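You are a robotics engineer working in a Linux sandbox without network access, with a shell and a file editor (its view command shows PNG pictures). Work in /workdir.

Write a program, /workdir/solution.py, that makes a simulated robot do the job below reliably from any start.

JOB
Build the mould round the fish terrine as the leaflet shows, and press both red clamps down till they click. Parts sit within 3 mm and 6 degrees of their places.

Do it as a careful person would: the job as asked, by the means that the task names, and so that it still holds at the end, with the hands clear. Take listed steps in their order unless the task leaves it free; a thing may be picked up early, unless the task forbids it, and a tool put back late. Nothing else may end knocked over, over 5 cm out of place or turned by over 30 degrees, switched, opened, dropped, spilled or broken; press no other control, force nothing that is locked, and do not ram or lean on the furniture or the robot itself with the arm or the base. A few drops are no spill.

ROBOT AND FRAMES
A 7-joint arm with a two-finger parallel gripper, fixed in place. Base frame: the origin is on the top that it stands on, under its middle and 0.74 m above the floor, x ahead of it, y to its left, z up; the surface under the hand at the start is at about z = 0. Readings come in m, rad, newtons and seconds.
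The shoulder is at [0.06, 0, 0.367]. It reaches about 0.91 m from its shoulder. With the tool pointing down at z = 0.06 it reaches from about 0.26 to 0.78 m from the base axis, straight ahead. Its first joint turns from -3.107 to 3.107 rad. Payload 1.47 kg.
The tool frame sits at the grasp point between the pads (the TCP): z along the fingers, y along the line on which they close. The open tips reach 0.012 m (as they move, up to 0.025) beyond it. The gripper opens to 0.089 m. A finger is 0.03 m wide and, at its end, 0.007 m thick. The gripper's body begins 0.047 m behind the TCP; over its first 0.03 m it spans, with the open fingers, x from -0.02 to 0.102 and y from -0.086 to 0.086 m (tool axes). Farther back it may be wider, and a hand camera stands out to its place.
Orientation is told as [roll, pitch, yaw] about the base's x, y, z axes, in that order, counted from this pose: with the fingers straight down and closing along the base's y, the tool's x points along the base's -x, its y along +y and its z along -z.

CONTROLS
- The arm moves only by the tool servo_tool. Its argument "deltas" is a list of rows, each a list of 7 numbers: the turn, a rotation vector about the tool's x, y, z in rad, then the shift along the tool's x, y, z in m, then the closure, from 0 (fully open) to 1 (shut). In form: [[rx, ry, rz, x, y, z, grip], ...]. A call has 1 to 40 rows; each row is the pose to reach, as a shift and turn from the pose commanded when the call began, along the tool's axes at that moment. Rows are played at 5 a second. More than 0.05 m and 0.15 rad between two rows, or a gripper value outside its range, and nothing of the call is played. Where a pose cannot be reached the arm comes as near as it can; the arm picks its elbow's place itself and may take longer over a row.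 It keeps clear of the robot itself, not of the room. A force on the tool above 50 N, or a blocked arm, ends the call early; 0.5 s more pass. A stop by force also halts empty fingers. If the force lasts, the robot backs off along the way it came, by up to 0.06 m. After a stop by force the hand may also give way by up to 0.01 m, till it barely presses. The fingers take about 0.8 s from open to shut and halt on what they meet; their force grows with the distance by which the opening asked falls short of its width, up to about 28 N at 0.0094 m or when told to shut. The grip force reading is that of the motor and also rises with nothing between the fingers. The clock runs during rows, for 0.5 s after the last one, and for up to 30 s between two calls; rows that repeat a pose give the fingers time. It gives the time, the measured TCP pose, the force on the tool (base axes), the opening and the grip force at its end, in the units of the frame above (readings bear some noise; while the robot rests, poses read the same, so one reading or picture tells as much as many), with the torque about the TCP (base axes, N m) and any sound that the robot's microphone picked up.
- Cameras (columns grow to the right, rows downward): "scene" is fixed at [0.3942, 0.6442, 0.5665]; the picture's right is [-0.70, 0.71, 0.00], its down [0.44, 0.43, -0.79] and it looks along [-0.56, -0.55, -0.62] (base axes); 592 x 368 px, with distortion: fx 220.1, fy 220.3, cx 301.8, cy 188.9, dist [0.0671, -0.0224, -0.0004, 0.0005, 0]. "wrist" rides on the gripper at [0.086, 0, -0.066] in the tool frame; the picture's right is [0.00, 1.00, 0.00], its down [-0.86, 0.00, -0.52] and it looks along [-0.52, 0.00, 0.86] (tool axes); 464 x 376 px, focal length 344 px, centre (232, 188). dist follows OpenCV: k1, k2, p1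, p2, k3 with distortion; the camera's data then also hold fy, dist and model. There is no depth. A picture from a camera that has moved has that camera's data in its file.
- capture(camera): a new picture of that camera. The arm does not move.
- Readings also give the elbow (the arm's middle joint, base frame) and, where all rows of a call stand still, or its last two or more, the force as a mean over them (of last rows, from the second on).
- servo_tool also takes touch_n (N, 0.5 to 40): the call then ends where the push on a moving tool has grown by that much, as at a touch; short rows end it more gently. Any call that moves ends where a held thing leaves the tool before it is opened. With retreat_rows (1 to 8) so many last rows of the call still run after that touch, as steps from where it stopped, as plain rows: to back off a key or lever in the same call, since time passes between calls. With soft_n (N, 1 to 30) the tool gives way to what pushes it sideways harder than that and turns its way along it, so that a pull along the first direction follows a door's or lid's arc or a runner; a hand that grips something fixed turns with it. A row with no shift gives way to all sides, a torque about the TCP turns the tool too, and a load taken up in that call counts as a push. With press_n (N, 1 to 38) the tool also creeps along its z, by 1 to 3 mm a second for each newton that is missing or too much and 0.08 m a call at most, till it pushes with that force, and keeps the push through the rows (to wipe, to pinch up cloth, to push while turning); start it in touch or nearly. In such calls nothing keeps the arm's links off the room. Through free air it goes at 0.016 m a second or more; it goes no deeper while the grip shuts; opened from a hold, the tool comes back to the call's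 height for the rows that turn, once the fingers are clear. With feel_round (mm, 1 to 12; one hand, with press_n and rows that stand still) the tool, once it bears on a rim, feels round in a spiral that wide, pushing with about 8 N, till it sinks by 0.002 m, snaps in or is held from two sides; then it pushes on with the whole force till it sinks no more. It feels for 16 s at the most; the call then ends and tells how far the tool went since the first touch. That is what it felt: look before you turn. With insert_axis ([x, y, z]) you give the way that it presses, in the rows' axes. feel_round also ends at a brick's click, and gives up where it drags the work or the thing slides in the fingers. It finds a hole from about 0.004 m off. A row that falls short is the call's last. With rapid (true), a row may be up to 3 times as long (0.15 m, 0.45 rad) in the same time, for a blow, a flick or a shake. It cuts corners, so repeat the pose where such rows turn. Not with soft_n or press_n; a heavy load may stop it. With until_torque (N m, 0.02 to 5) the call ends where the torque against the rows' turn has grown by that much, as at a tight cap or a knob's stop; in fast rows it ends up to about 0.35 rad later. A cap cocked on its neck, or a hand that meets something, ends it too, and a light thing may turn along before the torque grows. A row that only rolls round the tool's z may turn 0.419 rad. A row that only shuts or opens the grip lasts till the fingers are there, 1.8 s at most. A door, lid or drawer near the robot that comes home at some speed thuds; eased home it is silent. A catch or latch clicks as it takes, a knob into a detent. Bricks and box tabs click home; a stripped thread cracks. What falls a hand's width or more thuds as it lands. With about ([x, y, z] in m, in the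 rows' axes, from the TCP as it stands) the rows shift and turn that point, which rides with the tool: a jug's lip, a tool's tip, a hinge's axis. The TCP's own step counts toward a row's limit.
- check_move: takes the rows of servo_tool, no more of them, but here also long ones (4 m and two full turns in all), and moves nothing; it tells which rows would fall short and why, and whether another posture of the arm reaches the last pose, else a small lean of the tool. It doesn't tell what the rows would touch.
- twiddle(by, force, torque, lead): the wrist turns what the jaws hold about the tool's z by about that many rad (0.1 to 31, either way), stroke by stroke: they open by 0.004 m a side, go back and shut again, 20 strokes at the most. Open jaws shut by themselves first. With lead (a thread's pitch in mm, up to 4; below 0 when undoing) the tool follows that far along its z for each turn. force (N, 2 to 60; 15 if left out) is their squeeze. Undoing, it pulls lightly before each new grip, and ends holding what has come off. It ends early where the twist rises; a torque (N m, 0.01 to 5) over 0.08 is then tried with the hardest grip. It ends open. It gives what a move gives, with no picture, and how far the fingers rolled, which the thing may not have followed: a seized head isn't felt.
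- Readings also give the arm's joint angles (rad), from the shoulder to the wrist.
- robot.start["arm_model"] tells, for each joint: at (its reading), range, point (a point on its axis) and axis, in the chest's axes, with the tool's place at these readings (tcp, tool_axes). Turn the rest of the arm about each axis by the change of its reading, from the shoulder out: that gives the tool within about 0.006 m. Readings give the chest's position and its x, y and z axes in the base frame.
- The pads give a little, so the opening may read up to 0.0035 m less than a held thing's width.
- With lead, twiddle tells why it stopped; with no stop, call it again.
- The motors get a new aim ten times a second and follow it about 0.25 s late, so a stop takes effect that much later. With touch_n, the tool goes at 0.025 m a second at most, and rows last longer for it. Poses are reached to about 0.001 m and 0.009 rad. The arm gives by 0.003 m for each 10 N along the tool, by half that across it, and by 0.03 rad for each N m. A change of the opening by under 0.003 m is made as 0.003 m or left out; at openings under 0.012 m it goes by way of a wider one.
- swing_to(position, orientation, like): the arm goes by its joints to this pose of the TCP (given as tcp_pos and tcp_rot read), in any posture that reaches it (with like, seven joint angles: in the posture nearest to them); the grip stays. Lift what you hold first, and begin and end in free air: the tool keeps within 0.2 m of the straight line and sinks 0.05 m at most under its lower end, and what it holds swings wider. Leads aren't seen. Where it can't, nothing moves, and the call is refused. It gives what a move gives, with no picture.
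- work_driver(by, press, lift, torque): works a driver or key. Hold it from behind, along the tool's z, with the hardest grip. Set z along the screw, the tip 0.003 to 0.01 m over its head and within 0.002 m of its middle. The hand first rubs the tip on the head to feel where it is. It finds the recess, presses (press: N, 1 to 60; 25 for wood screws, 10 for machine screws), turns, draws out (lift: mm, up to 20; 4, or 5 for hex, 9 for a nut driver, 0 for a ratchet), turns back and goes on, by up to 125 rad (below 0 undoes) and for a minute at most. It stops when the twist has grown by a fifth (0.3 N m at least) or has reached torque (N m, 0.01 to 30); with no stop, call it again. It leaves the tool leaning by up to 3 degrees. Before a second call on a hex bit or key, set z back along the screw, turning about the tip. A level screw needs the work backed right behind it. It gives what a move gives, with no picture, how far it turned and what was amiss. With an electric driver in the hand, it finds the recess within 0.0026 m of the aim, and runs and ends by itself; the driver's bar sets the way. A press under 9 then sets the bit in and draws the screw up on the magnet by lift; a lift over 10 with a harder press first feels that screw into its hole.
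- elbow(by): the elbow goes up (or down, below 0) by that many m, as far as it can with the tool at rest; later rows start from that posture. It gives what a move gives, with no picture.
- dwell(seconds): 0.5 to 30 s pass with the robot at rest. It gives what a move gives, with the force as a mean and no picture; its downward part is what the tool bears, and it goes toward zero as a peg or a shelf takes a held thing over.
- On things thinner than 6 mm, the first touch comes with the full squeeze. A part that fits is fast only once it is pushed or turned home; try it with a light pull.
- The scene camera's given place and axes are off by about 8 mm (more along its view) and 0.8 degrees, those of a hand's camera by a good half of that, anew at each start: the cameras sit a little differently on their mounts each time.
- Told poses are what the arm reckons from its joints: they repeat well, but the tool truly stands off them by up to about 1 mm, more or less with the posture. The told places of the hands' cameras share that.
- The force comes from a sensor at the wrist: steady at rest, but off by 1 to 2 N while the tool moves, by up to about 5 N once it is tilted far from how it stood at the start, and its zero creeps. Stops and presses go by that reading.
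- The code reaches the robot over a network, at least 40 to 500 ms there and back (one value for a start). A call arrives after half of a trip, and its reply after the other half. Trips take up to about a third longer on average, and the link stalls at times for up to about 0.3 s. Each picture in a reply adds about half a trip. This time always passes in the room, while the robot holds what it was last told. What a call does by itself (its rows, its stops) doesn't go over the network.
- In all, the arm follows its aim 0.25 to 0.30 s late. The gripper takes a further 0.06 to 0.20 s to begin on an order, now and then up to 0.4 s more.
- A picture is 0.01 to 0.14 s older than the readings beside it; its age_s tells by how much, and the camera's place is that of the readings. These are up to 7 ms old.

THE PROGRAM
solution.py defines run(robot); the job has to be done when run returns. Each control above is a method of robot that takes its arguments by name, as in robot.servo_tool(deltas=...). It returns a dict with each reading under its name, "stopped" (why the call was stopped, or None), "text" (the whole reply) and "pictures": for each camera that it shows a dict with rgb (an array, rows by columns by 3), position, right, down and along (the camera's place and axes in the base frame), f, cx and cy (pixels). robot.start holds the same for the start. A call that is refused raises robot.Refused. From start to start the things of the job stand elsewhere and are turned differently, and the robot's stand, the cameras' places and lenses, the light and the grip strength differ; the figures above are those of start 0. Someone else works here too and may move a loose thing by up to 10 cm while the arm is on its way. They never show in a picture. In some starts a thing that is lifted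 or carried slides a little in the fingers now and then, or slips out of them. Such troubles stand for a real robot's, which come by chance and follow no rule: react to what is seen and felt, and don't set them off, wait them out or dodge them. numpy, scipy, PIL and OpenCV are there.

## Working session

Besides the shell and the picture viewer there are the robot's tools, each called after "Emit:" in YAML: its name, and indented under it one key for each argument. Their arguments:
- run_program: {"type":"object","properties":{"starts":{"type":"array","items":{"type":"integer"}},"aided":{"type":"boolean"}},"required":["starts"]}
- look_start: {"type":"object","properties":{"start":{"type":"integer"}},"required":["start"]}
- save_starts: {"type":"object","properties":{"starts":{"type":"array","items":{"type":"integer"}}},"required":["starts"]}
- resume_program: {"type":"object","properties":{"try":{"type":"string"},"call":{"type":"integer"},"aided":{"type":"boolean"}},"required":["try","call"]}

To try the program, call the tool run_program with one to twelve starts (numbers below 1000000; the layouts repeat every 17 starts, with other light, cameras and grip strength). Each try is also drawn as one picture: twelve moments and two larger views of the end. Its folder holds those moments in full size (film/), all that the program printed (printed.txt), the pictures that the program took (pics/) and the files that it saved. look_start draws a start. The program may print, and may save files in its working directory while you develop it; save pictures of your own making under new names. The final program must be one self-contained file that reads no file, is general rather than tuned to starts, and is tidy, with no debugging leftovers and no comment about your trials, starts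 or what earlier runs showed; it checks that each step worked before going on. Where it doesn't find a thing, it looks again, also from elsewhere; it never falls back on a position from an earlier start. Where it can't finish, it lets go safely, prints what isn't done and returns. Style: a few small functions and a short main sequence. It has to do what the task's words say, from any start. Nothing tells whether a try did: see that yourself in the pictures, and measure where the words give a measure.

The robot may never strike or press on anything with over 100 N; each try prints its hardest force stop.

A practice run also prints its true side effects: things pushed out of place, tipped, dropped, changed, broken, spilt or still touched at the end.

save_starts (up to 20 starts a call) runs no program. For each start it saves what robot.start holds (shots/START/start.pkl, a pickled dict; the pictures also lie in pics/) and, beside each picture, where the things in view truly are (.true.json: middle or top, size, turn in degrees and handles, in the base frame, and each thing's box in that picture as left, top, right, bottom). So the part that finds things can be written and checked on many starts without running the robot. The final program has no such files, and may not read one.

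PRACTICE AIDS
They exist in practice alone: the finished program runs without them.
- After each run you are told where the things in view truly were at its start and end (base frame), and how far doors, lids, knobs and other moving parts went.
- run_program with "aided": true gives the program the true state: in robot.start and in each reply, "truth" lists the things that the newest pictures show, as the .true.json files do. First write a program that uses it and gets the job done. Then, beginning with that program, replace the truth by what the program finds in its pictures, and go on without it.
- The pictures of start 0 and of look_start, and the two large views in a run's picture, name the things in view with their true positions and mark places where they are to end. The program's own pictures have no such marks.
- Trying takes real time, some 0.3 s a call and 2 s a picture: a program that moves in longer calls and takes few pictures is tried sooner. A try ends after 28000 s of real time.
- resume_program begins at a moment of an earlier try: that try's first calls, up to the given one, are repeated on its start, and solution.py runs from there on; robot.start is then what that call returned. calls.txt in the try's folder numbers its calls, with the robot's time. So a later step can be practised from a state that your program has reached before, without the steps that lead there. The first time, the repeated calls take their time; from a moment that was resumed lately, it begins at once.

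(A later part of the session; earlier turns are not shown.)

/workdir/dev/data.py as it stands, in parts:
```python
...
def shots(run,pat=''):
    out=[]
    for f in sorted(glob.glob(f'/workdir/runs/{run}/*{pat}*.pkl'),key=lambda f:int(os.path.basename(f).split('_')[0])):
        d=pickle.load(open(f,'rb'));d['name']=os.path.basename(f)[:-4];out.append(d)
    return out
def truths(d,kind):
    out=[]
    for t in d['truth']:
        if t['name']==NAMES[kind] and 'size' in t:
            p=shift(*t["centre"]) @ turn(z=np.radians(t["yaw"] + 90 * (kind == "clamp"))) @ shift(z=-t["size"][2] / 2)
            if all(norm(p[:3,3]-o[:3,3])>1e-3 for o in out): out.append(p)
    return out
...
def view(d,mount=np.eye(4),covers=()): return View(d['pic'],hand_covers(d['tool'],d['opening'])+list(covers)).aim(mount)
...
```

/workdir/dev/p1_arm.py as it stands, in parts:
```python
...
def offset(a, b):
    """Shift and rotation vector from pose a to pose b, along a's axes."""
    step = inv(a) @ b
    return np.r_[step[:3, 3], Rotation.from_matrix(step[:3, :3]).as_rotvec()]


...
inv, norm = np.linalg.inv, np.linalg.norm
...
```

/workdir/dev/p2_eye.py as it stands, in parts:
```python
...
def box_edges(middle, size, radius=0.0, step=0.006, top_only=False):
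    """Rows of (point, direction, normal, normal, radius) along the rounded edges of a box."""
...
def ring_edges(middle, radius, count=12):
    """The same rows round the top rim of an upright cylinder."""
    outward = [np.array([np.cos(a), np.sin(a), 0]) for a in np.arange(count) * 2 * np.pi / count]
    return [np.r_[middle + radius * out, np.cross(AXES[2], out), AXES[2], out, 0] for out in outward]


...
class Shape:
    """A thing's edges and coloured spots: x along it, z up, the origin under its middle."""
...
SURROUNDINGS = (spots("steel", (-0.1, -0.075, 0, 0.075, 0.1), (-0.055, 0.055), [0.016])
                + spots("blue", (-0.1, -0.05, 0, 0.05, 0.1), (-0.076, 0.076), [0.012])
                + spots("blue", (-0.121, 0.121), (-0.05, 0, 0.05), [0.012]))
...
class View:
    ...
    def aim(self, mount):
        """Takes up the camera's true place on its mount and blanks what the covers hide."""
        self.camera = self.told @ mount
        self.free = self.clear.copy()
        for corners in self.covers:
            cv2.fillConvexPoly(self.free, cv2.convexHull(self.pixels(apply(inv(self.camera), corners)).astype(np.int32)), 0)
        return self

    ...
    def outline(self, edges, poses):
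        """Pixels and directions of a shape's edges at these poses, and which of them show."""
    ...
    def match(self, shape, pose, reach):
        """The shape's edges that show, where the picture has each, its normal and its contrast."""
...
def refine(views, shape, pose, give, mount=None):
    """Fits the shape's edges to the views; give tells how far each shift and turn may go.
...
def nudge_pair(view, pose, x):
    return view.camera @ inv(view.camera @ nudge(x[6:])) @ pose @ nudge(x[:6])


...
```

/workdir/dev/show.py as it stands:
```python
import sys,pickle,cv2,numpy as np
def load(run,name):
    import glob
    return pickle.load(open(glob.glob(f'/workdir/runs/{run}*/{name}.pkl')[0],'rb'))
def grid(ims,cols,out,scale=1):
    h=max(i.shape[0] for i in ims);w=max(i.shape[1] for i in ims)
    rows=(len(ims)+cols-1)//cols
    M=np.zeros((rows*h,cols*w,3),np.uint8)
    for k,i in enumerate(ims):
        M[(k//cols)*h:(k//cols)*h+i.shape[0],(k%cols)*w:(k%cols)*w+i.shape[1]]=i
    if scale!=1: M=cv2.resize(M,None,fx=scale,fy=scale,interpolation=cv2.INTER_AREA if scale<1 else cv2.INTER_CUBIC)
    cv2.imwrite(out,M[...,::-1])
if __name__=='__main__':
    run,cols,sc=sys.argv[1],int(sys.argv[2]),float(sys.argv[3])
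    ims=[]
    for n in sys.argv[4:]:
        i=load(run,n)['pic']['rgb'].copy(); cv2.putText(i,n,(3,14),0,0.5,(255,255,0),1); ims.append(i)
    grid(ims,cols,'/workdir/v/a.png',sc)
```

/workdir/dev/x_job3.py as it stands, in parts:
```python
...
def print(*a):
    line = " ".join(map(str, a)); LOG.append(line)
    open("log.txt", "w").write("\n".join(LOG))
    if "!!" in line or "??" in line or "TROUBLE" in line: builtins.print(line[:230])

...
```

View /workdir/v/a.png

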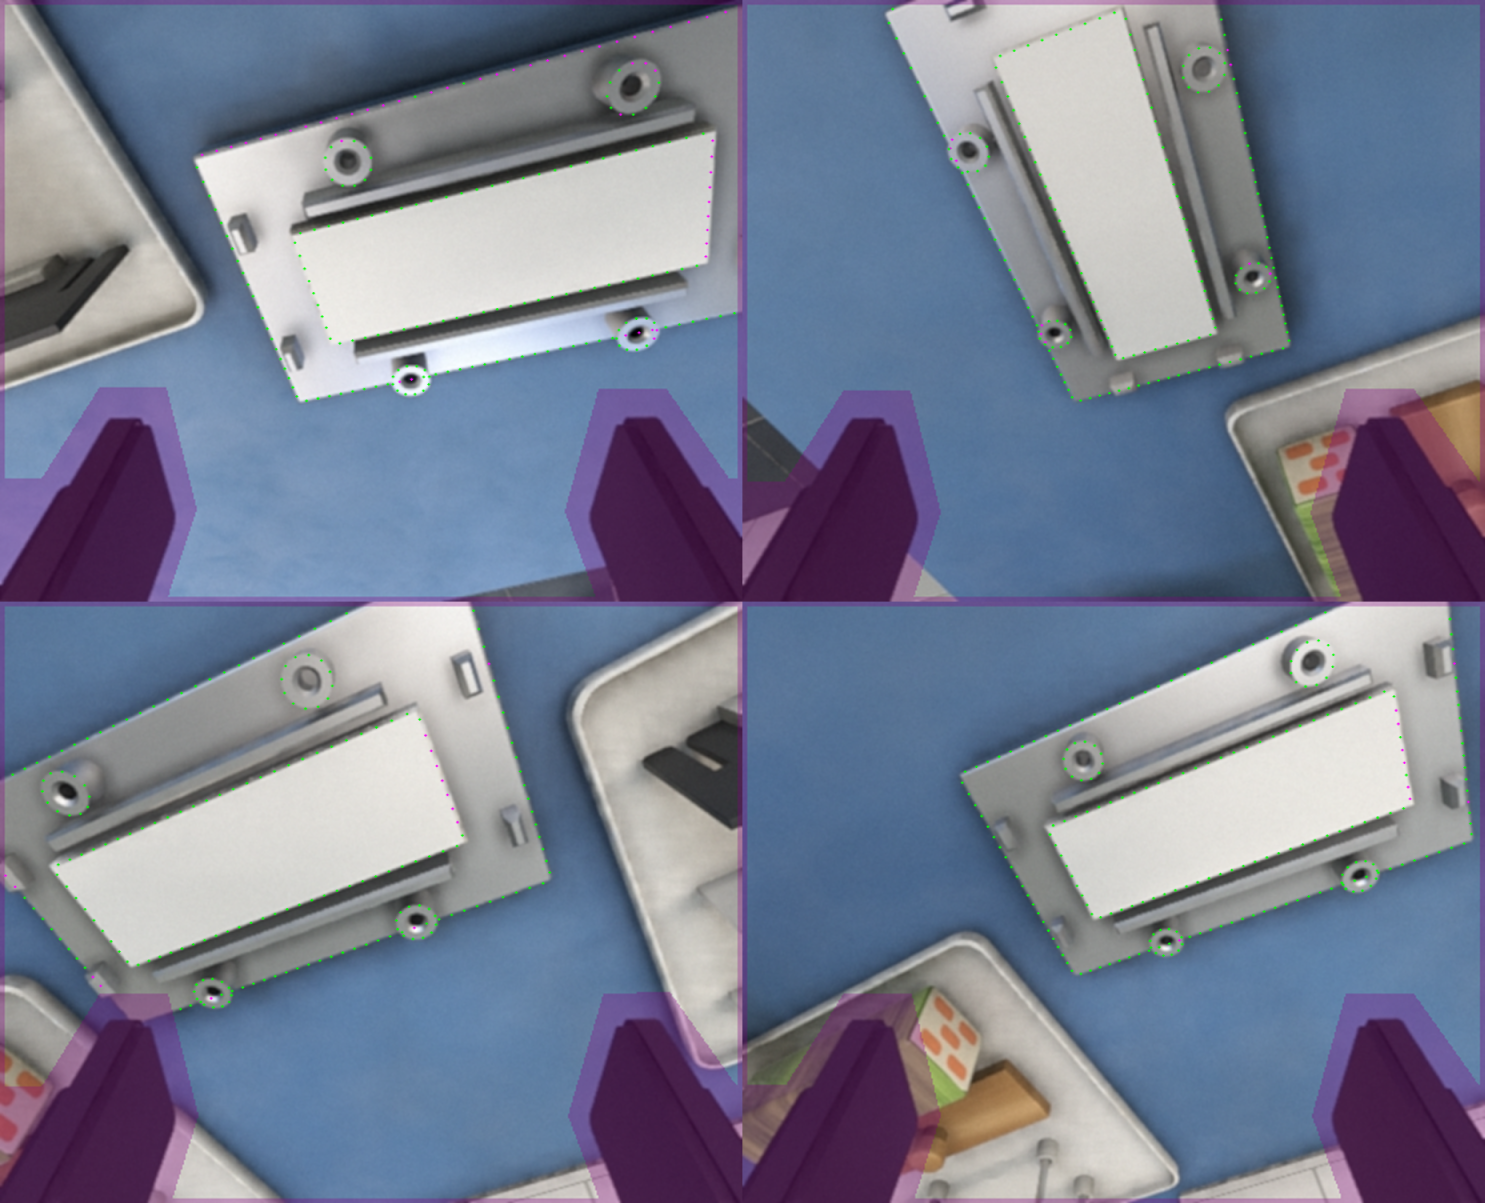

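```bash
cd /workdir/dev; cat > t2.py <<'E'
from data import *
import scipy.sparse as sp
names='sx sy sz sr px py pz pr kx ky kr'.split()
p=np.array([.22,.13,.016,.001,.161,.056,.026,.0005,.05,.052,.0085])
def build(p):
    sx,sy,sz,sr,px,py,pz,pr,kx,ky,kr=p
    e=sum((ring_edges(s,kr) for s in product((-kx,kx),(-ky,ky),[.032])),box_edges((0,0,sz-.008),(sx,sy,.016),sr,0.00605,top_only=True))
    return np.array(e+box_edges((0,0,pz-.005),(px,py,.01),pr,0.00616,top_only=True))
M=pickle.load(open('mounts.pkl','rb'));V={r:[view(d,M[r][0]) for d in shots(r,'round')+shots(r,'cal')] for r in M}
TT={r:truths(shots(r,'cal')[-1],'base')[0] for r in M}
for it in range(5):
    E=build(p);S=Shape('b',(1,1,1),np.c_[E,np.arange(len(E))],SURROUNDINGS)
    H=np.eye(len(p))/.002**2;g=np.zeros(len(p));allr=[]
    for r,vs in V.items():
        m,P=M[r];S.edges=E
        P,dm,ag=refine(vs,S,P,(.01,.01,0,0,0,.05),m);m=m@dm;M[r]=m,P
        A=[];B=[];R=[];W=[]
        for v in vs:
            v.aim(m);e,at,n,c=v.match(S,P,2)
            idx=np.array([np.flatnonzero((E==row).all(1))[0] for row in e])
            f=lambda E,x:((v.outline(E[idx],nudge_pair(v,P,x))[0]-at)*n).sum(1)
            z=np.zeros(12);r0=f(E,z);R.append(r0);W.append((c>8)*np.minimum(1,c/40)/(1+(r0/.8)**2))
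            A.append(np.array([(f(build(p+5e-5*d),z)-r0)/5e-5 for d in np.eye(len(p))]).T)
            B.append(np.array([(f(E,5e-4*np.eye(12)[k])-r0)/5e-4 for k in (0,1,5,6,7,8,9,10,11)]).T)
        A,B,R,W=map(np.concatenate,(A,B,R,W));allr.append(R)
        K=np.linalg.inv(B.T*W@B);AB=A.T*W@B
        H+=A.T*W@A-AB@K@AB.T;g+=A.T@(W*R)-AB@K@(B.T@(W*R))
    fixed=[3,7];H[fixed,fixed]+=1e14
    p=p-np.linalg.solve(H,g);print(dict(zip(names,np.round(p*1000,2).tolist())),np.median(abs(np.concatenate(allr))))
for r in M: print(r,offset(TT[r],M[r][1])[[0,1,5]],(M[r][1]-TT[r])[:2,3],offset(np.eye(4),M[r][0]))
E
python t2.py
```

```text
{'sx': 219.29, 'sy': 129.23, 'sz': 15.78, 'sr': 1.0, 'px': 160.84, 'py': 55.44, 'pz': 26.44, 'pr': 0.5, 'kx': 50.0, 'ky': 52.03, 'kr': 8.5} 0.31879370659461487
{'sx': 219.09, 'sy': 129.01, 'sz': 15.78, 'sr': 1.0, 'px': 160.81, 'py': 55.32, 'pz': 26.5, 'pr': 0.5, 'kx': 50.0, 'ky': 52.01, 'kr': 8.5} 0.2109238533865776
{'sx': 219.02, 'sy': 128.94, 'sz': 15.81, 'sr': 1.0, 'px': 160.82, 'py': 55.3, 'pz': 26.52, 'pr': 0.5, 'kx': 49.99, 'ky': 52.01, 'kr': 8.5} 0.20426432463339
{'sx': 219.0, 'sy': 128.92, 'sz': 15.82, 'sr': 1.0, 'px': 160.83, 'py': 55.29, 'pz': 26.53, 'pr': 0.5, 'kx': 49.99, 'ky': 52.01, 'kr': 8.5} 0.20445948738567127
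{'sx': 218.99, 'sy': 128.91, 'sz': 15.83, 'sr': 1.0, 'px': 160.83, 'py': 55.29, 'pz': 26.53, 'pr': 0.5, 'kx': 49.99, 'ky': 52.01, 'kr': 8.5} 0.2038941972312729
015_start3 [ 0.0013 -0.0005 -0.0083] [-0.001  0.001] [-0.001   0.0051 -0.0025  0.0005 -0.0024 -0.0016]
015_start6 [0.0016 0.0004 0.0075] [ 0.0016 -0.    ] [ 0.0015  0.0042  0.0017 -0.0039 -0.0003  0.0014]
015_start11 [ 0.0004  0.0003 -0.001 ] [-0.0003  0.0003] [-0.0002 -0.0038 -0.01   -0.0008  0.0015  0.0095]
016_start0 [ 0.001  -0.0002 -0.0075] [-0.0009 -0.0005] [-0.0005  0.0037 -0.0106 -0.0074 -0.0014 -0.0036]
016_start1 [-0.0014 -0.     -0.0064] [0.0001 0.0014] [ 0.0005  0.0052  0.0022 -0.0037 -0.0102  0.0045]
016_start2 [ 0.0005 -0.0002 -0.0013] [-0.0005  0.0002] [-0.0022 -0.0003 -0.002   0.0037 -0.0024  0.0023]
016_start4 [ 0.0003 -0.0004  0.0072] [0.0002 0.0005] [-0.0011  0.0012  0.0003 -0.0061  0.0045 -0.0053]
016_start5 [ 0.0001  0.0005 -0.0023] [0.0003 0.0004] [-0.0047  0.0014 -0.0049 -0.003  -0.0023  0.0028]
016_start7 [ 0.0001 -0.0004  0.0049] [-0.0003 -0.0002] [-0.0003  0.0028 -0.0065  0.003   0.0084 -0.0046]
016_start9 [-0.0002 -0.0002 -0.0021] [0.0002 0.0002] [ 0.0016  0.0034 -0.0045 -0.0055  0.0056 -0.0009]
016_start10 [ 0.0003  0.0002 -0.0098] [0.0004 0.    ] [-0.0025 -0.0008  0.0084  0.0048 -0.0011  0.0045]
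016_start12 [-0.0004  0.0003 -0.0069] [-0.0003 -0.0004] [ 0.0035  0.0061 -0.002   0.0038  0.0116 -0.0086]
016_start13 [ 0.001  -0.0002  0.0018] [-0.0005  0.0009] [ 0.001   0.002   0.0068  0.0031 -0.0087 -0.0033]
016_start14 [-0.0022  0.      0.0099] [ 0.0021 -0.0008] [ 0.0027  0.0001  0.0016 -0.0043  0.0026 -0.0047]
016_start15 [0.0001 0.0001 0.004 ] [-0.0001  0.0001] [ 0.0057 -0.0018  0.0004 -0.003  -0.0107  0.0077]
```

```bash
cd /workdir; ls; ls dev; cat dev/p1_arm.py
```

```text
dev
pics
runs
shots
solution.py
start0
tools_montage.py
v
col.py
data.py
fit0.py
k1.py
k2.py
k3.py
lay.py
lay2.py
lib0.py
m1.py
m2.py
m3.py
mounts.pkl
p1_arm.py
p2_eye.py
show.py
t1.py
t2.py
x0.npy
x1.npy
x2.py
x4.py
x_job1.py
x_job2.py
x_job3.py
"""Builds the terrine mould: terrine, long plates, end plates, pressing board, clamps."""
from itertools import product

import cv2
import numpy as np
from scipy.spatial.transform import Rotation


class Trouble(Exception):
    """A step did not work."""


# ---------------------------------------------------------------- poses (4 x 4)

def shift(x=0.0, y=0.0, z=0.0):
    pose = np.eye(4)
    pose[:3, 3] = x, y, z
    return pose


def turn(x=0.0, y=0.0, z=0.0):
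    pose = np.eye(4)
    pose[:3, :3] = Rotation.from_rotvec([x, y, z]).as_matrix()
    return pose


def nudge(six):
    return shift(*six[:3]) @ turn(*six[3:])


def offset(a, b):
    """Shift and rotation vector from pose a to pose b, along a's axes."""
    step = inv(a) @ b
    return np.r_[step[:3, 3], Rotation.from_matrix(step[:3, :3]).as_rotvec()]


def apply(pose, points):
    return points @ pose[:3, :3].T + pose[:3, 3]


def heading(pose):
    return np.arctan2(pose[1, 0], pose[0, 0])


inv, norm = np.linalg.inv, np.linalg.norm
DOWN = turn(y=np.pi)                                    # fingers straight down
CAMERA_TILT = 0.542                                     # hand camera's axis from the tool's
CAMERA = shift(0.086, 0, -0.066) @ turn(y=-CAMERA_TILT) @ turn(z=np.pi / 2)
FULL_OPENING = 0.089


def tip_reach(opening):
    """How far the finger tips stand beyond the TCP."""
    return np.interp(opening, [0, 0.018, 0.036, 0.053, 0.071, 0.089],
                     [0.0245, 0.0253, 0.0244, 0.0221, 0.0183, 0.0123])


# ---------------------------------------------------------------- the arm

class Kinematics:
    """The arm's model, to choose postures clear of the joints' ends with the elbow up."""

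    def __init__(self, start):
        model, chest = start["arm_model"], np.array(start["chest position"])
        self.at, self.range = np.array(model["at"]), np.array(model["range"])
        self.axes = model["axis"] / norm(model["axis"], axis=1, keepdims=True)
        self.points = np.vstack([model["point"], model["tcp"]]) + chest
        self.tool = np.array(model["tool_axes"]).T
        self.shoulder = self.points[0]

    def forward(self, q):
        """Joint points (the TCP last), joint axes and tool axes for rows of joint angles."""
        rot = np.tile(np.eye(3), (len(q), 1, 1))
        points, axes = [np.tile(self.shoulder, (len(q), 1))], []
        for j, axis in enumerate(self.axes):
            axes.append(rot @ axis)
            rot = rot @ Rotation.from_rotvec(np.outer(q[:, j] - self.at[j], axis)).as_matrix()
            points.append(points[-1] + rot @ (self.points[j + 1] - self.points[j]))
        return np.stack(points, 1), np.stack(axes, 1), rot @ self.tool

    def follow(self, q, pose, rounds):
        """Moves rows of joint angles to the pose by least joint motion; also gives their miss."""
        for _ in range(rounds):
            points, axes, rot = self.forward(q)
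            twist = Rotation.from_matrix(pose[:3, :3] @ rot.transpose(0, 2, 1)).as_rotvec()
            miss = np.c_[pose[:3, 3] - points[:, 7], 0.3 * twist]
            jac = np.concatenate([np.cross(axes, points[:, 7:] - points[:, :7]), 0.3 * axes], 2)
            gram = jac.transpose(0, 2, 1) @ jac + 2e-5 * np.eye(6)
            step = (jac @ np.linalg.solve(gram, miss[..., None]))[..., 0]
            q = q + step / np.maximum(1, 2 * abs(step).max(1, keepdims=True))
        return q, norm(miss, axis=1)

    def strain(self, q):
        """Grows as joints near their ends and as the elbow stands out behind or sideways."""
        room = np.minimum(q - self.range[:, 0], self.range[:, 1] - q)
        room[:, 3] = np.minimum(2.5 * room[:, 3], q[:, 3] - 0.45)
        points = self.forward(q)[0] - self.shoulder
        ahead = points[:, 7, :2] / norm(points[:, 7, :2], axis=1, keepdims=True)
        elbow = points[:, 3, :2]
        astray = norm(elbow - ahead * np.maximum(0, (elbow * ahead).sum(1))[:, None], axis=1)
        return ((np.maximum(0, 0.5 - room) / 0.35) ** 4).sum(1) + (astray / 0.12) ** 4 + astray

    def plan(self, path, near):
        """The best joint angles to begin a path of poses with, and what the path costs."""
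        bearing = np.arctan2(*(path[-1][:2, 3] - self.shoulder[:2])[::-1])
        q = np.array([[bearing - a, 0.2, a, 2.2, b, c, d] for a, (b, c), d in product(
            (0, -0.4, 0.4, -0.9, 0.9), ((0, 0.7), (-1.2, 0.3), (1.2, 0.3), (-1.2, -0.2), (1.2, -0.2)),
            (-2, 0, 2))])
        q, worst = self.follow(q, path[-1], 20)
        q[:, 6] = (q[:, 6] + np.pi) % (2 * np.pi) - np.pi
        cost, travel = self.strain(q), 0
        for a, b in zip(path[::-1], path[-2::-1]):
            for part in (0.25, 0.5, 0.75, 1):
                before, (q, miss) = q, self.follow(q, a @ nudge(part * offset(a, b)), 4)
                cost, worst = np.maximum(cost, self.strain(q)), np.maximum(worst, miss)
                travel = travel + abs(q - before).max(1)
        cost += 1e3 * (worst > 0.001) + 0.3 * travel + 0.1 * abs(q[:, 4]) + 0.02 * abs(q - near).sum(1)
        return q[cost.argmin()], cost.min()


class Arm:
    """Moves the tool and keeps track of the pose last commanded."""

    def __init__(self, robot):
        self.robot, self.model = robot, Kinematics(robot.start)
        self.opening, self.heard = FULL_OPENING, ""
        self.note(robot.start)
        self.aim = self.pose

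    def note(self, reply):
        self.reply = reply
        rot = np.eye(4)
        rot[:3, :3] = Rotation.from_euler("xyz", reply["tcp_rot"]).as_matrix()
        self.pose = shift(*reply["tcp_pos"]) @ rot @ DOWN
        self.joints = np.array(reply["joint angles"])
        self.heard += str(reply.get("heard", ""))
        return reply

    def row(self, pose):
        six = offset(self.aim, pose)
        return [*map(float, six[3:]), *map(float, six[:3]), float(1 - self.opening / FULL_OPENING)]

    def move(self, pose, speed=0.1, **options):
        """Goes straight to the pose; False if something ended the move early."""
        six = offset(self.aim, pose)
        count = int(np.clip(5 * max(norm(six[:3]) / speed, norm(six[3:]) / 0.4) + 1, 1, 38))
        rows = [self.row(self.aim @ nudge(six * k / count)) for k in range(1, count + 1)]
        stopped = self.note(self.robot.servo_tool(deltas=rows + rows[-1:], **options))["stopped"]
        self.aim = self.pose if stopped or "soft_n" in options or "press_n" in options else pose
        return not stopped

    def swing(self, pose, joints=None):
        """Goes by the joints, through free air."""
        if joints is None:
            joints = self.model.plan([pose], self.joints)[0]
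        angles = Rotation.from_matrix((pose @ DOWN)[:3, :3]).as_euler("xyz")
        reply = self.note(self.robot.swing_to(position=pose[:3, 3].tolist(), orientation=angles.tolist(),
                                              like=joints.tolist()))
        self.aim = self.pose if reply["stopped"] else pose
        if reply["stopped"]:
            raise Trouble(reply["stopped"])

    def reaches(self, pose):
        """Whether the robot's own body leaves room for the hand at this pose."""
        text = self.robot.check_move(deltas=[self.row(pose)])["text"]
        return "fall short" not in text or "another posture" in text

    def jaws(self, opening):
        self.opening = opening
        return self.note(self.robot.servo_tool(deltas=[self.row(self.aim)] * 4))["opening"]

    def force(self):
        return np.array(self.note(self.robot.dwell(seconds=0.5))["contact_force"])
```

```bash
cd /workdir; cat dev/p2_eye.py; cat dev/data.py; cat dev/t1.py
```

```text
# ---------------------------------------------------------------- what things look like

# Hue (OpenCV's 0 to 180), its tolerance, and the ranges of saturation and value.
COLOURS = dict(green=(40, 14, (55, 255), (35, 255)), wood=(16, 7, (55, 255), (45, 255)),
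               red=(0, 7, (85, 255), (40, 255)), blue=(107, 10, (65, 255), (35, 255)),
               black=(0, 90, (0, 110), (0, 80)), steel=(0, 90, (0, 60), (70, 255)))
AXES = np.eye(3)


def box_edges(middle, size, radius=0.0, step=0.006, top_only=False):
    """Rows of (point, direction, normal, normal, radius) along the rounded edges of a box."""
    half, rows = np.array(size) / 2 - radius, []
    for along, s, t in product(range(3), (-1, 1), (-1, 1)):
        a, b = s * AXES[(along + 1) % 3], t * AXES[(along + 2) % 3]
        count = round(2 * half[along] / step)
        if not top_only or a[2] + b[2] > 0:
            rows += [np.r_[middle + (a + b + AXES[along] * ((2 * k + 1) / count - 1)) * half,
                           AXES[along], a, b, radius] for k in range(count)]
    return rows


def ring_edges(middle, radius, count=12):
    """The same rows round the top rim of an upright cylinder."""
    outward = [np.array([np.cos(a), np.sin(a), 0]) for a in np.arange(count) * 2 * np.pi / count]
    return [np.r_[middle + radius * out, np.cross(AXES[2], out), AXES[2], out, 0] for out in outward]


def spots(colour, xs, ys, zs):
    return [(colour, point) for point in product(xs, ys, zs)]


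class Shape:
    """A thing's edges and coloured spots: x along it, z up, the origin under its middle."""

    def __init__(self, name, size, edges, paint):
        self.name, self.size, self.edges = name, np.array(size), np.array(edges)
        self.colours = np.array([list(COLOURS).index(colour) for colour, _ in paint])
        self.spots = np.array([point for _, point in paint], float)
        self.corners = np.array(list(product((-0.5, 0.5), (-0.5, 0.5), (0, 1)))) * size


def plate(name, length, colour, slot_at, slot_z):
    edges = box_edges((0, 0, 0.033), (length, 0.004, 0.066))
    edges = [row for row in edges if abs(abs(row[0]) - slot_at) > 0.005 or abs(row[2] - slot_z) > 0.001]
    return Shape(name, (length, 0.004, 0.066), edges,
                 spots(colour, np.linspace(-0.45, 0.45, 5) * length, [0], (0.025, 0.045, 0.062)))


SOCKETS = list(product((-0.05, 0.05), (-0.052, 0.052), [0.032]))
RIM = sum((ring_edges(socket, 0.0085) for socket in SOCKETS),
          box_edges((0, 0, 0.008), (0.22, 0.13, 0.016), 0.001, top_only=True))
SURROUNDINGS = (spots("steel", (-0.1, -0.075, 0, 0.075, 0.1), (-0.055, 0.055), [0.016])
                + spots("blue", (-0.1, -0.05, 0, 0.05, 0.1), (-0.076, 0.076), [0.012])
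                + spots("blue", (-0.121, 0.121), (-0.05, 0, 0.05), [0.012]))
MOULD = Shape("mould", (0.22, 0.13, 0.032), RIM, SURROUNDINGS)
BASE = Shape("mould base", (0.22, 0.13, 0.032),
             RIM + box_edges((0, 0, 0.021), (0.161, 0.056, 0.01), 0.0005, top_only=True),
             SURROUNDINGS + spots("steel", (-0.06, 0, 0.06), (-0.015, 0.015), [0.026]))
TERRINE = Shape("terrine", (0.157, 0.053, 0.05), box_edges((0, 0, 0.025), (0.157, 0.053, 0.05), 0.003),
                spots("green", np.linspace(-0.07, 0.07, 7), (-0.018, 0, 0.018), [0.05]))
LONG_PLATE = plate("long plate", 0.194, "steel", 0.084, 0.066)
END_PLATE = plate("end plate", 0.092, "black", 0.031, 0)
BOARD = Shape("pressing board", (0.16, 0.055, 0.036), box_edges((0, 0, 0.005), (0.16, 0.055, 0.01), 0.001),
              spots("wood", np.linspace(-0.072, 0.072, 7), (-0.02, 0, 0.02), [0.01]))
CLAMP = Shape("clamp", (0.122, 0.014, 0.093),
              box_edges((0, 0, 0.086), (0.122, 0.014, 0.014), 0.002, 0.004)
              + box_edges((-0.052, 0, 0.042), (0.006, 0.006, 0.074), 0.003)
              + box_edges((0.052, 0, 0.042), (0.006, 0.006, 0.074), 0.003),
              spots("red", np.linspace(-0.054, 0.054, 9), [0], [0.088]))


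# ---------------------------------------------------------------- finding things in pictures

class View:
    """A picture of the hand camera, with its colours and its distances to edges by direction."""

    def __init__(self, picture, covers):
        self.told = shift(*picture["position"])
        self.told[:3, :3] = Rotation.from_matrix(
            np.column_stack([picture["right"], picture["down"], picture["along"]])).as_matrix()
        self.camera = self.told
        self.focus, self.middle = picture["f"], np.array([picture["cx"], picture["cy"]]) - 0.5
        self.rgb = picture["rgb"].astype(np.float32)
        smooth = cv2.GaussianBlur(picture["rgb"], (0, 0), 0.9)
        h, s, v = cv2.split(cv2.cvtColor(smooth, cv2.COLOR_RGB2HSV).astype(int))
        self.colours = np.array([(abs((h - hue + 90) % 180 - 90) <= width) & (s >= s0) & (s <= s1)
                                 & (v >= v0) & (v <= v1) for hue, width, (s0, s1), (v0, v1) in COLOURS.values()])
        dx, dy = (cv2.Sobel(smooth, cv2.CV_32F, *d) for d in ((1, 0), (0, 1)))
        across = 0.5 * np.arctan2((2 * dx * dy).sum(2), (dx * dx - dy * dy).sum(2))
        edges = cv2.Canny(smooth, 18, 36, L2gradient=True) > 0
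        self.distance = np.array([cv2.distanceTransform(
            np.uint8(~(edges & (abs(np.cos(across - a)) < 0.3))), cv2.DIST_L2, 3) for a in np.arange(12) * np.pi / 12])
        self.clear = np.zeros(edges.shape, np.uint8)
        self.clear[3:-3, 3:-3] = 1
        self.covers = covers

    def aim(self, mount):
        """Takes up the camera's true place on its mount and blanks what the covers hide."""
        self.camera = self.told @ mount
        self.free = self.clear.copy()
        for corners in self.covers:
            cv2.fillConvexPoly(self.free, cv2.convexHull(self.pixels(apply(inv(self.camera), corners)).astype(np.int32)), 0)
        return self

    def pixels(self, points):
        return points[..., :2] / np.maximum(points[..., 2:], 0.01) * self.focus + self.middle

    def inside(self, pixels):
        """The nearest row and column, and whether the view is free there."""
        u, v = (np.clip(pixels[..., k] + 0.5, 0, self.free.shape[1 - k] - 1).astype(int) for k in (0, 1))
        return v, u, self.free[v, u] > 0

    def outline(self, edges, poses):
        """Pixels and directions of a shape's edges at these poses, and which of them show."""
        local = (inv(self.camera) @ poses).astype(np.float32)
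        rot, origin = np.swapaxes(local[..., :3, :3], -1, -2), local[..., None, :3, 3]
        point, along, a, b, radius = np.split(edges.astype(np.float32), (3, 6, 9, 12), 1)
        sight = -origin @ local[..., :3, :3] - point
        front_a, front_b = (sight * a).sum(-1, keepdims=True), (sight * b).sum(-1, keepdims=True)
        bulge = (a * abs(front_b) + b * abs(front_a)) / (np.hypot(front_a, front_b) + 1e-9)
        point = (point + radius * bulge) @ rot + origin
        shows = (front_a * front_b < 0) | ((front_a > 0) & (radius < 0.0015))
        along = along @ rot
        return self.pixels(point), along[..., :2] * point[..., 2:] - point[..., :2] * along[..., 2:], shows[..., 0]

    def match(self, shape, pose, reach):
        """The shape's edges that show, where the picture has each, its normal and its contrast."""
        at, along, shows = self.outline(shape.edges, pose)
        shows &= self.inside(at)[2]
        at, along = at[shows], along[shows] / norm(along[shows], axis=1, keepdims=True)
        normal, steps = along[:, ::-1] * (1, -1), np.arange(-reach - 1, reach + 1.1, 0.25)
        if not len(at):
            return shape.edges[shows], at, normal, at[:, 0]
        line = at[:, None] + steps[:, None] * normal[:, None]
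        profile = sum(cv2.remap(self.rgb, np.float32(line + k * along[:, None]), None, cv2.INTER_CUBIC,
                                borderMode=cv2.BORDER_REPLICATE) for k in (-2, -1, 0, 1, 2)) / 5
        slope, steps = norm(profile[:, 6:] - profile[:, :-6], axis=2), steps[4:-4]
        left, mid, right = slope[:, :-2], slope[:, 1:-1], slope[:, 2:]
        peaks = np.sqrt(mid) * (mid > left) * (mid >= right)
        best = np.arange(len(at)), (peaks * np.exp(-0.5 * (steps / reach) ** 2)).argmax(1)
        fine = 0.125 * (left - right)[best] / np.minimum((left - 2 * mid + right)[best], -1e-6)
        found = at + (steps[best[1]] + fine.clip(-0.25, 0.25))[:, None] * normal
        return shape.edges[shows], found, normal, peaks[best] ** 2


def rate(views, shape, poses, blur):
    """How well each pose fits the views (0 to 1), with edges up to blur pixels off."""
    edges = shape.edges[::max(1, len(shape.edges) // 70)]
    hits, edge_count, painted, spot_count = 0, 6, 0, 1.5
    for view in views:
        at, along, shows = view.outline(edges, poses)
        v, u, free = view.inside(at)
        direction = np.rint(np.arctan2(along[..., 1], along[..., 0]) * 12 / np.pi).astype(int) % 12
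        hits = hits + (np.maximum(0, 1 - view.distance[direction, v, u] / blur) * (shows & free)).sum(1)
        edge_count = edge_count + (shows & free).sum(1)
        local = inv(view.camera) @ poses
        v, u, free = view.inside(view.pixels(shape.spots @ local[:, :3, :3].transpose(0, 2, 1) + local[:, None, :3, 3]))
        painted, spot_count = painted + (view.colours[shape.colours, v, u] & free).sum(1), spot_count + free.sum(1)
    return hits / edge_count * (painted / spot_count) ** 2


def scatter(poses, spread, count, random):
    """Poses at random within the spread (shifts and turns) of the given ones."""
    six = random.uniform(-1, 1, (count, 6)) * spread
    nudges = np.tile(np.eye(4), (count, 1, 1))
    nudges[:, :3, 3], nudges[:, :3, :3] = six[:, :3], Rotation.from_rotvec(six[:, 3:]).as_matrix()
    return poses[np.arange(count) % len(poses)] @ nudges


def refine(views, shape, pose, give, mount=None):
    """Fits the shape's edges to the views; give tells how far each shift and turn may go.

    With a mount, that is fitted too. Gives the pose, the mount and the share of edges that agree.
    """
    give = np.r_[give, MOUNT_PLAY if mount is not None else np.zeros(6)]
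    x, free = np.zeros(12), np.flatnonzero(give)
    for reach in (8, 5, 3, 2, 2):
        found = [view.match(shape, nudge_pair(view, pose, x), reach) for view in views]

        def misses(y):
            return np.concatenate([((view.outline(edges, nudge_pair(view, pose, y))[0] - at) * normal).sum(1)
                                   for view, (edges, at, normal, _) in zip(views, found)])

        contrast = np.concatenate([f[3] for f in found])
        slopes = np.array([(misses(x + 5e-4 * np.eye(12)[k]) - misses(x)) / 5e-4 * give[k] for k in free]).T
        miss = misses(x)
        for _ in range(4):
            weight = (contrast > 8) * np.minimum(1, contrast / 40) / (1 + (4 * miss / reach) ** 2) / 2
            step = -np.linalg.solve(slopes.T * weight @ slopes + np.eye(len(free)),
                                    slopes.T @ (weight * miss) + x[free] / give[free])
            x[free] += step * give[free]
            miss = miss + slopes @ step
    agree = ((abs(miss) < 1.2) & (contrast > 8)).sum() / (len(miss) + 5)
    return pose @ nudge(x[:6]), nudge(x[6:]), agree


def nudge_pair(view, pose, x):
    return view.camera @ inv(view.camera @ nudge(x[6:])) @ pose @ nudge(x[:6])


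MOUNT_PLAY = (0.006, 0.006, 0.006, 0.01, 0.01, 0.01)


def hand_covers(tool, opening):
    """Corners of boxes round the two fingers."""
    side, tip = opening / 2, tip_reach(opening)
    boxes = [((-0.018, 0.018), (side - 0.002, side + 0.011), (-0.02, tip + 0.002)),
             ((-0.02, 0.02), (side - 0.002, side + 0.022), (-0.02, tip - 0.022)),
             ((-0.02, 0.022), (side - 0.002, side + 0.045), (-0.03, tip - 0.036))]
    return [apply(tool, np.array(list(product(*box))) * (1, sign, 1)) for box in boxes for sign in (-1, 1)]
import glob,pickle,os,sys,numpy as np,cv2
sys.path.insert(0,'/workdir/dev')
from p1_arm import *
NAMES = dict(base="mould base", terrine="fish terrine", long="long side plate", end="end plate", board="pressing board", clamp="bridge clamp", tray="terrine tray")
def shots(run,pat=''):
    out=[]
    for f in sorted(glob.glob(f'/workdir/runs/{run}/*{pat}*.pkl'),key=lambda f:int(os.path.basename(f).split('_')[0])):
        d=pickle.load(open(f,'rb'));d['name']=os.path.basename(f)[:-4];out.append(d)
    return out
def truths(d,kind):
    out=[]
    for t in d['truth']:
        if t['name']==NAMES[kind] and 'size' in t:
            p=shift(*t["centre"]) @ turn(z=np.radians(t["yaw"] + 90 * (kind == "clamp"))) @ shift(z=-t["size"][2] / 2)
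            if all(norm(p[:3,3]-o[:3,3])>1e-3 for o in out): out.append(p)
    return out
def runs(pat): return sorted([os.path.basename(r) for r in glob.glob(f'/workdir/runs/{pat}')],key=lambda r:(r[:3],int(r.split('start')[1])))
exec(open('/workdir/dev/p2_eye.py').read())
np.set_printoptions(precision=4,suppress=True,linewidth=200)
SH=dict(base=BASE,terrine=TERRINE,long=LONG_PLATE,end=END_PLATE,board=BOARD,clamp=CLAMP)
def view(d,mount=np.eye(4),covers=()): return View(d['pic'],hand_covers(d['tool'],d['opening'])+list(covers)).aim(mount)
def draw(v,items,scale=2,reach=2):
    im=v.rgb.copy(); im[v.free==0]=im[v.free==0]*0.7+[40,0,40]
    im=cv2.resize(im.clip(0,255).astype(np.uint8),None,fx=scale,fy=scale,interpolation=cv2.INTER_CUBIC)
    for shape,pose in items:
        e,found,n,c=v.match(shape,pose,reach);at=v.outline(e,pose)[0]
        for a,f,cc in zip(at,found,c):
            ok=norm(a-f)<1.2 and cc>8
            cv2.circle(im,tuple(np.int32(((a+.5)*scale-.5)*16)),16,(0,255,0) if ok else (255,0,255),-1,cv2.LINE_AA,4)
    return im
from show import grid
from data import *
import time
M={}
for r in runs('01[56]_*'):
    ds=shots(r,'round')+shots(r,'cal');T=truths(ds[-1],'base')[0]
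    t=time.time();vs=[view(d) for d in ds];t1=time.time()
    P,m=T,np.eye(4)
    for it in range(3):
        P,dm,ag=refine(vs,BASE,P,(.01,.01,0,0,0,.05),m);m=m@dm
        for v in vs:v.aim(m)
    M[r]=m,P
    each=np.array([offset(P,refine([v],BASE,P,(.01,.01,0,0,0,.05))[0])[[0,1,5]] for v in vs])
    print(r,offset(T,P)[[0,1,5]],offset(np.eye(4),m),round(ag,2),each.std(0),round(t1-t,2),round(time.time()-t1,2))
    if r=='016_start2': grid([draw(v,[(BASE,P)]) for v in vs[5:9]],2,'../v/a.png',0.8)
pickle.dump(M,open('mounts.pkl','wb'))
```

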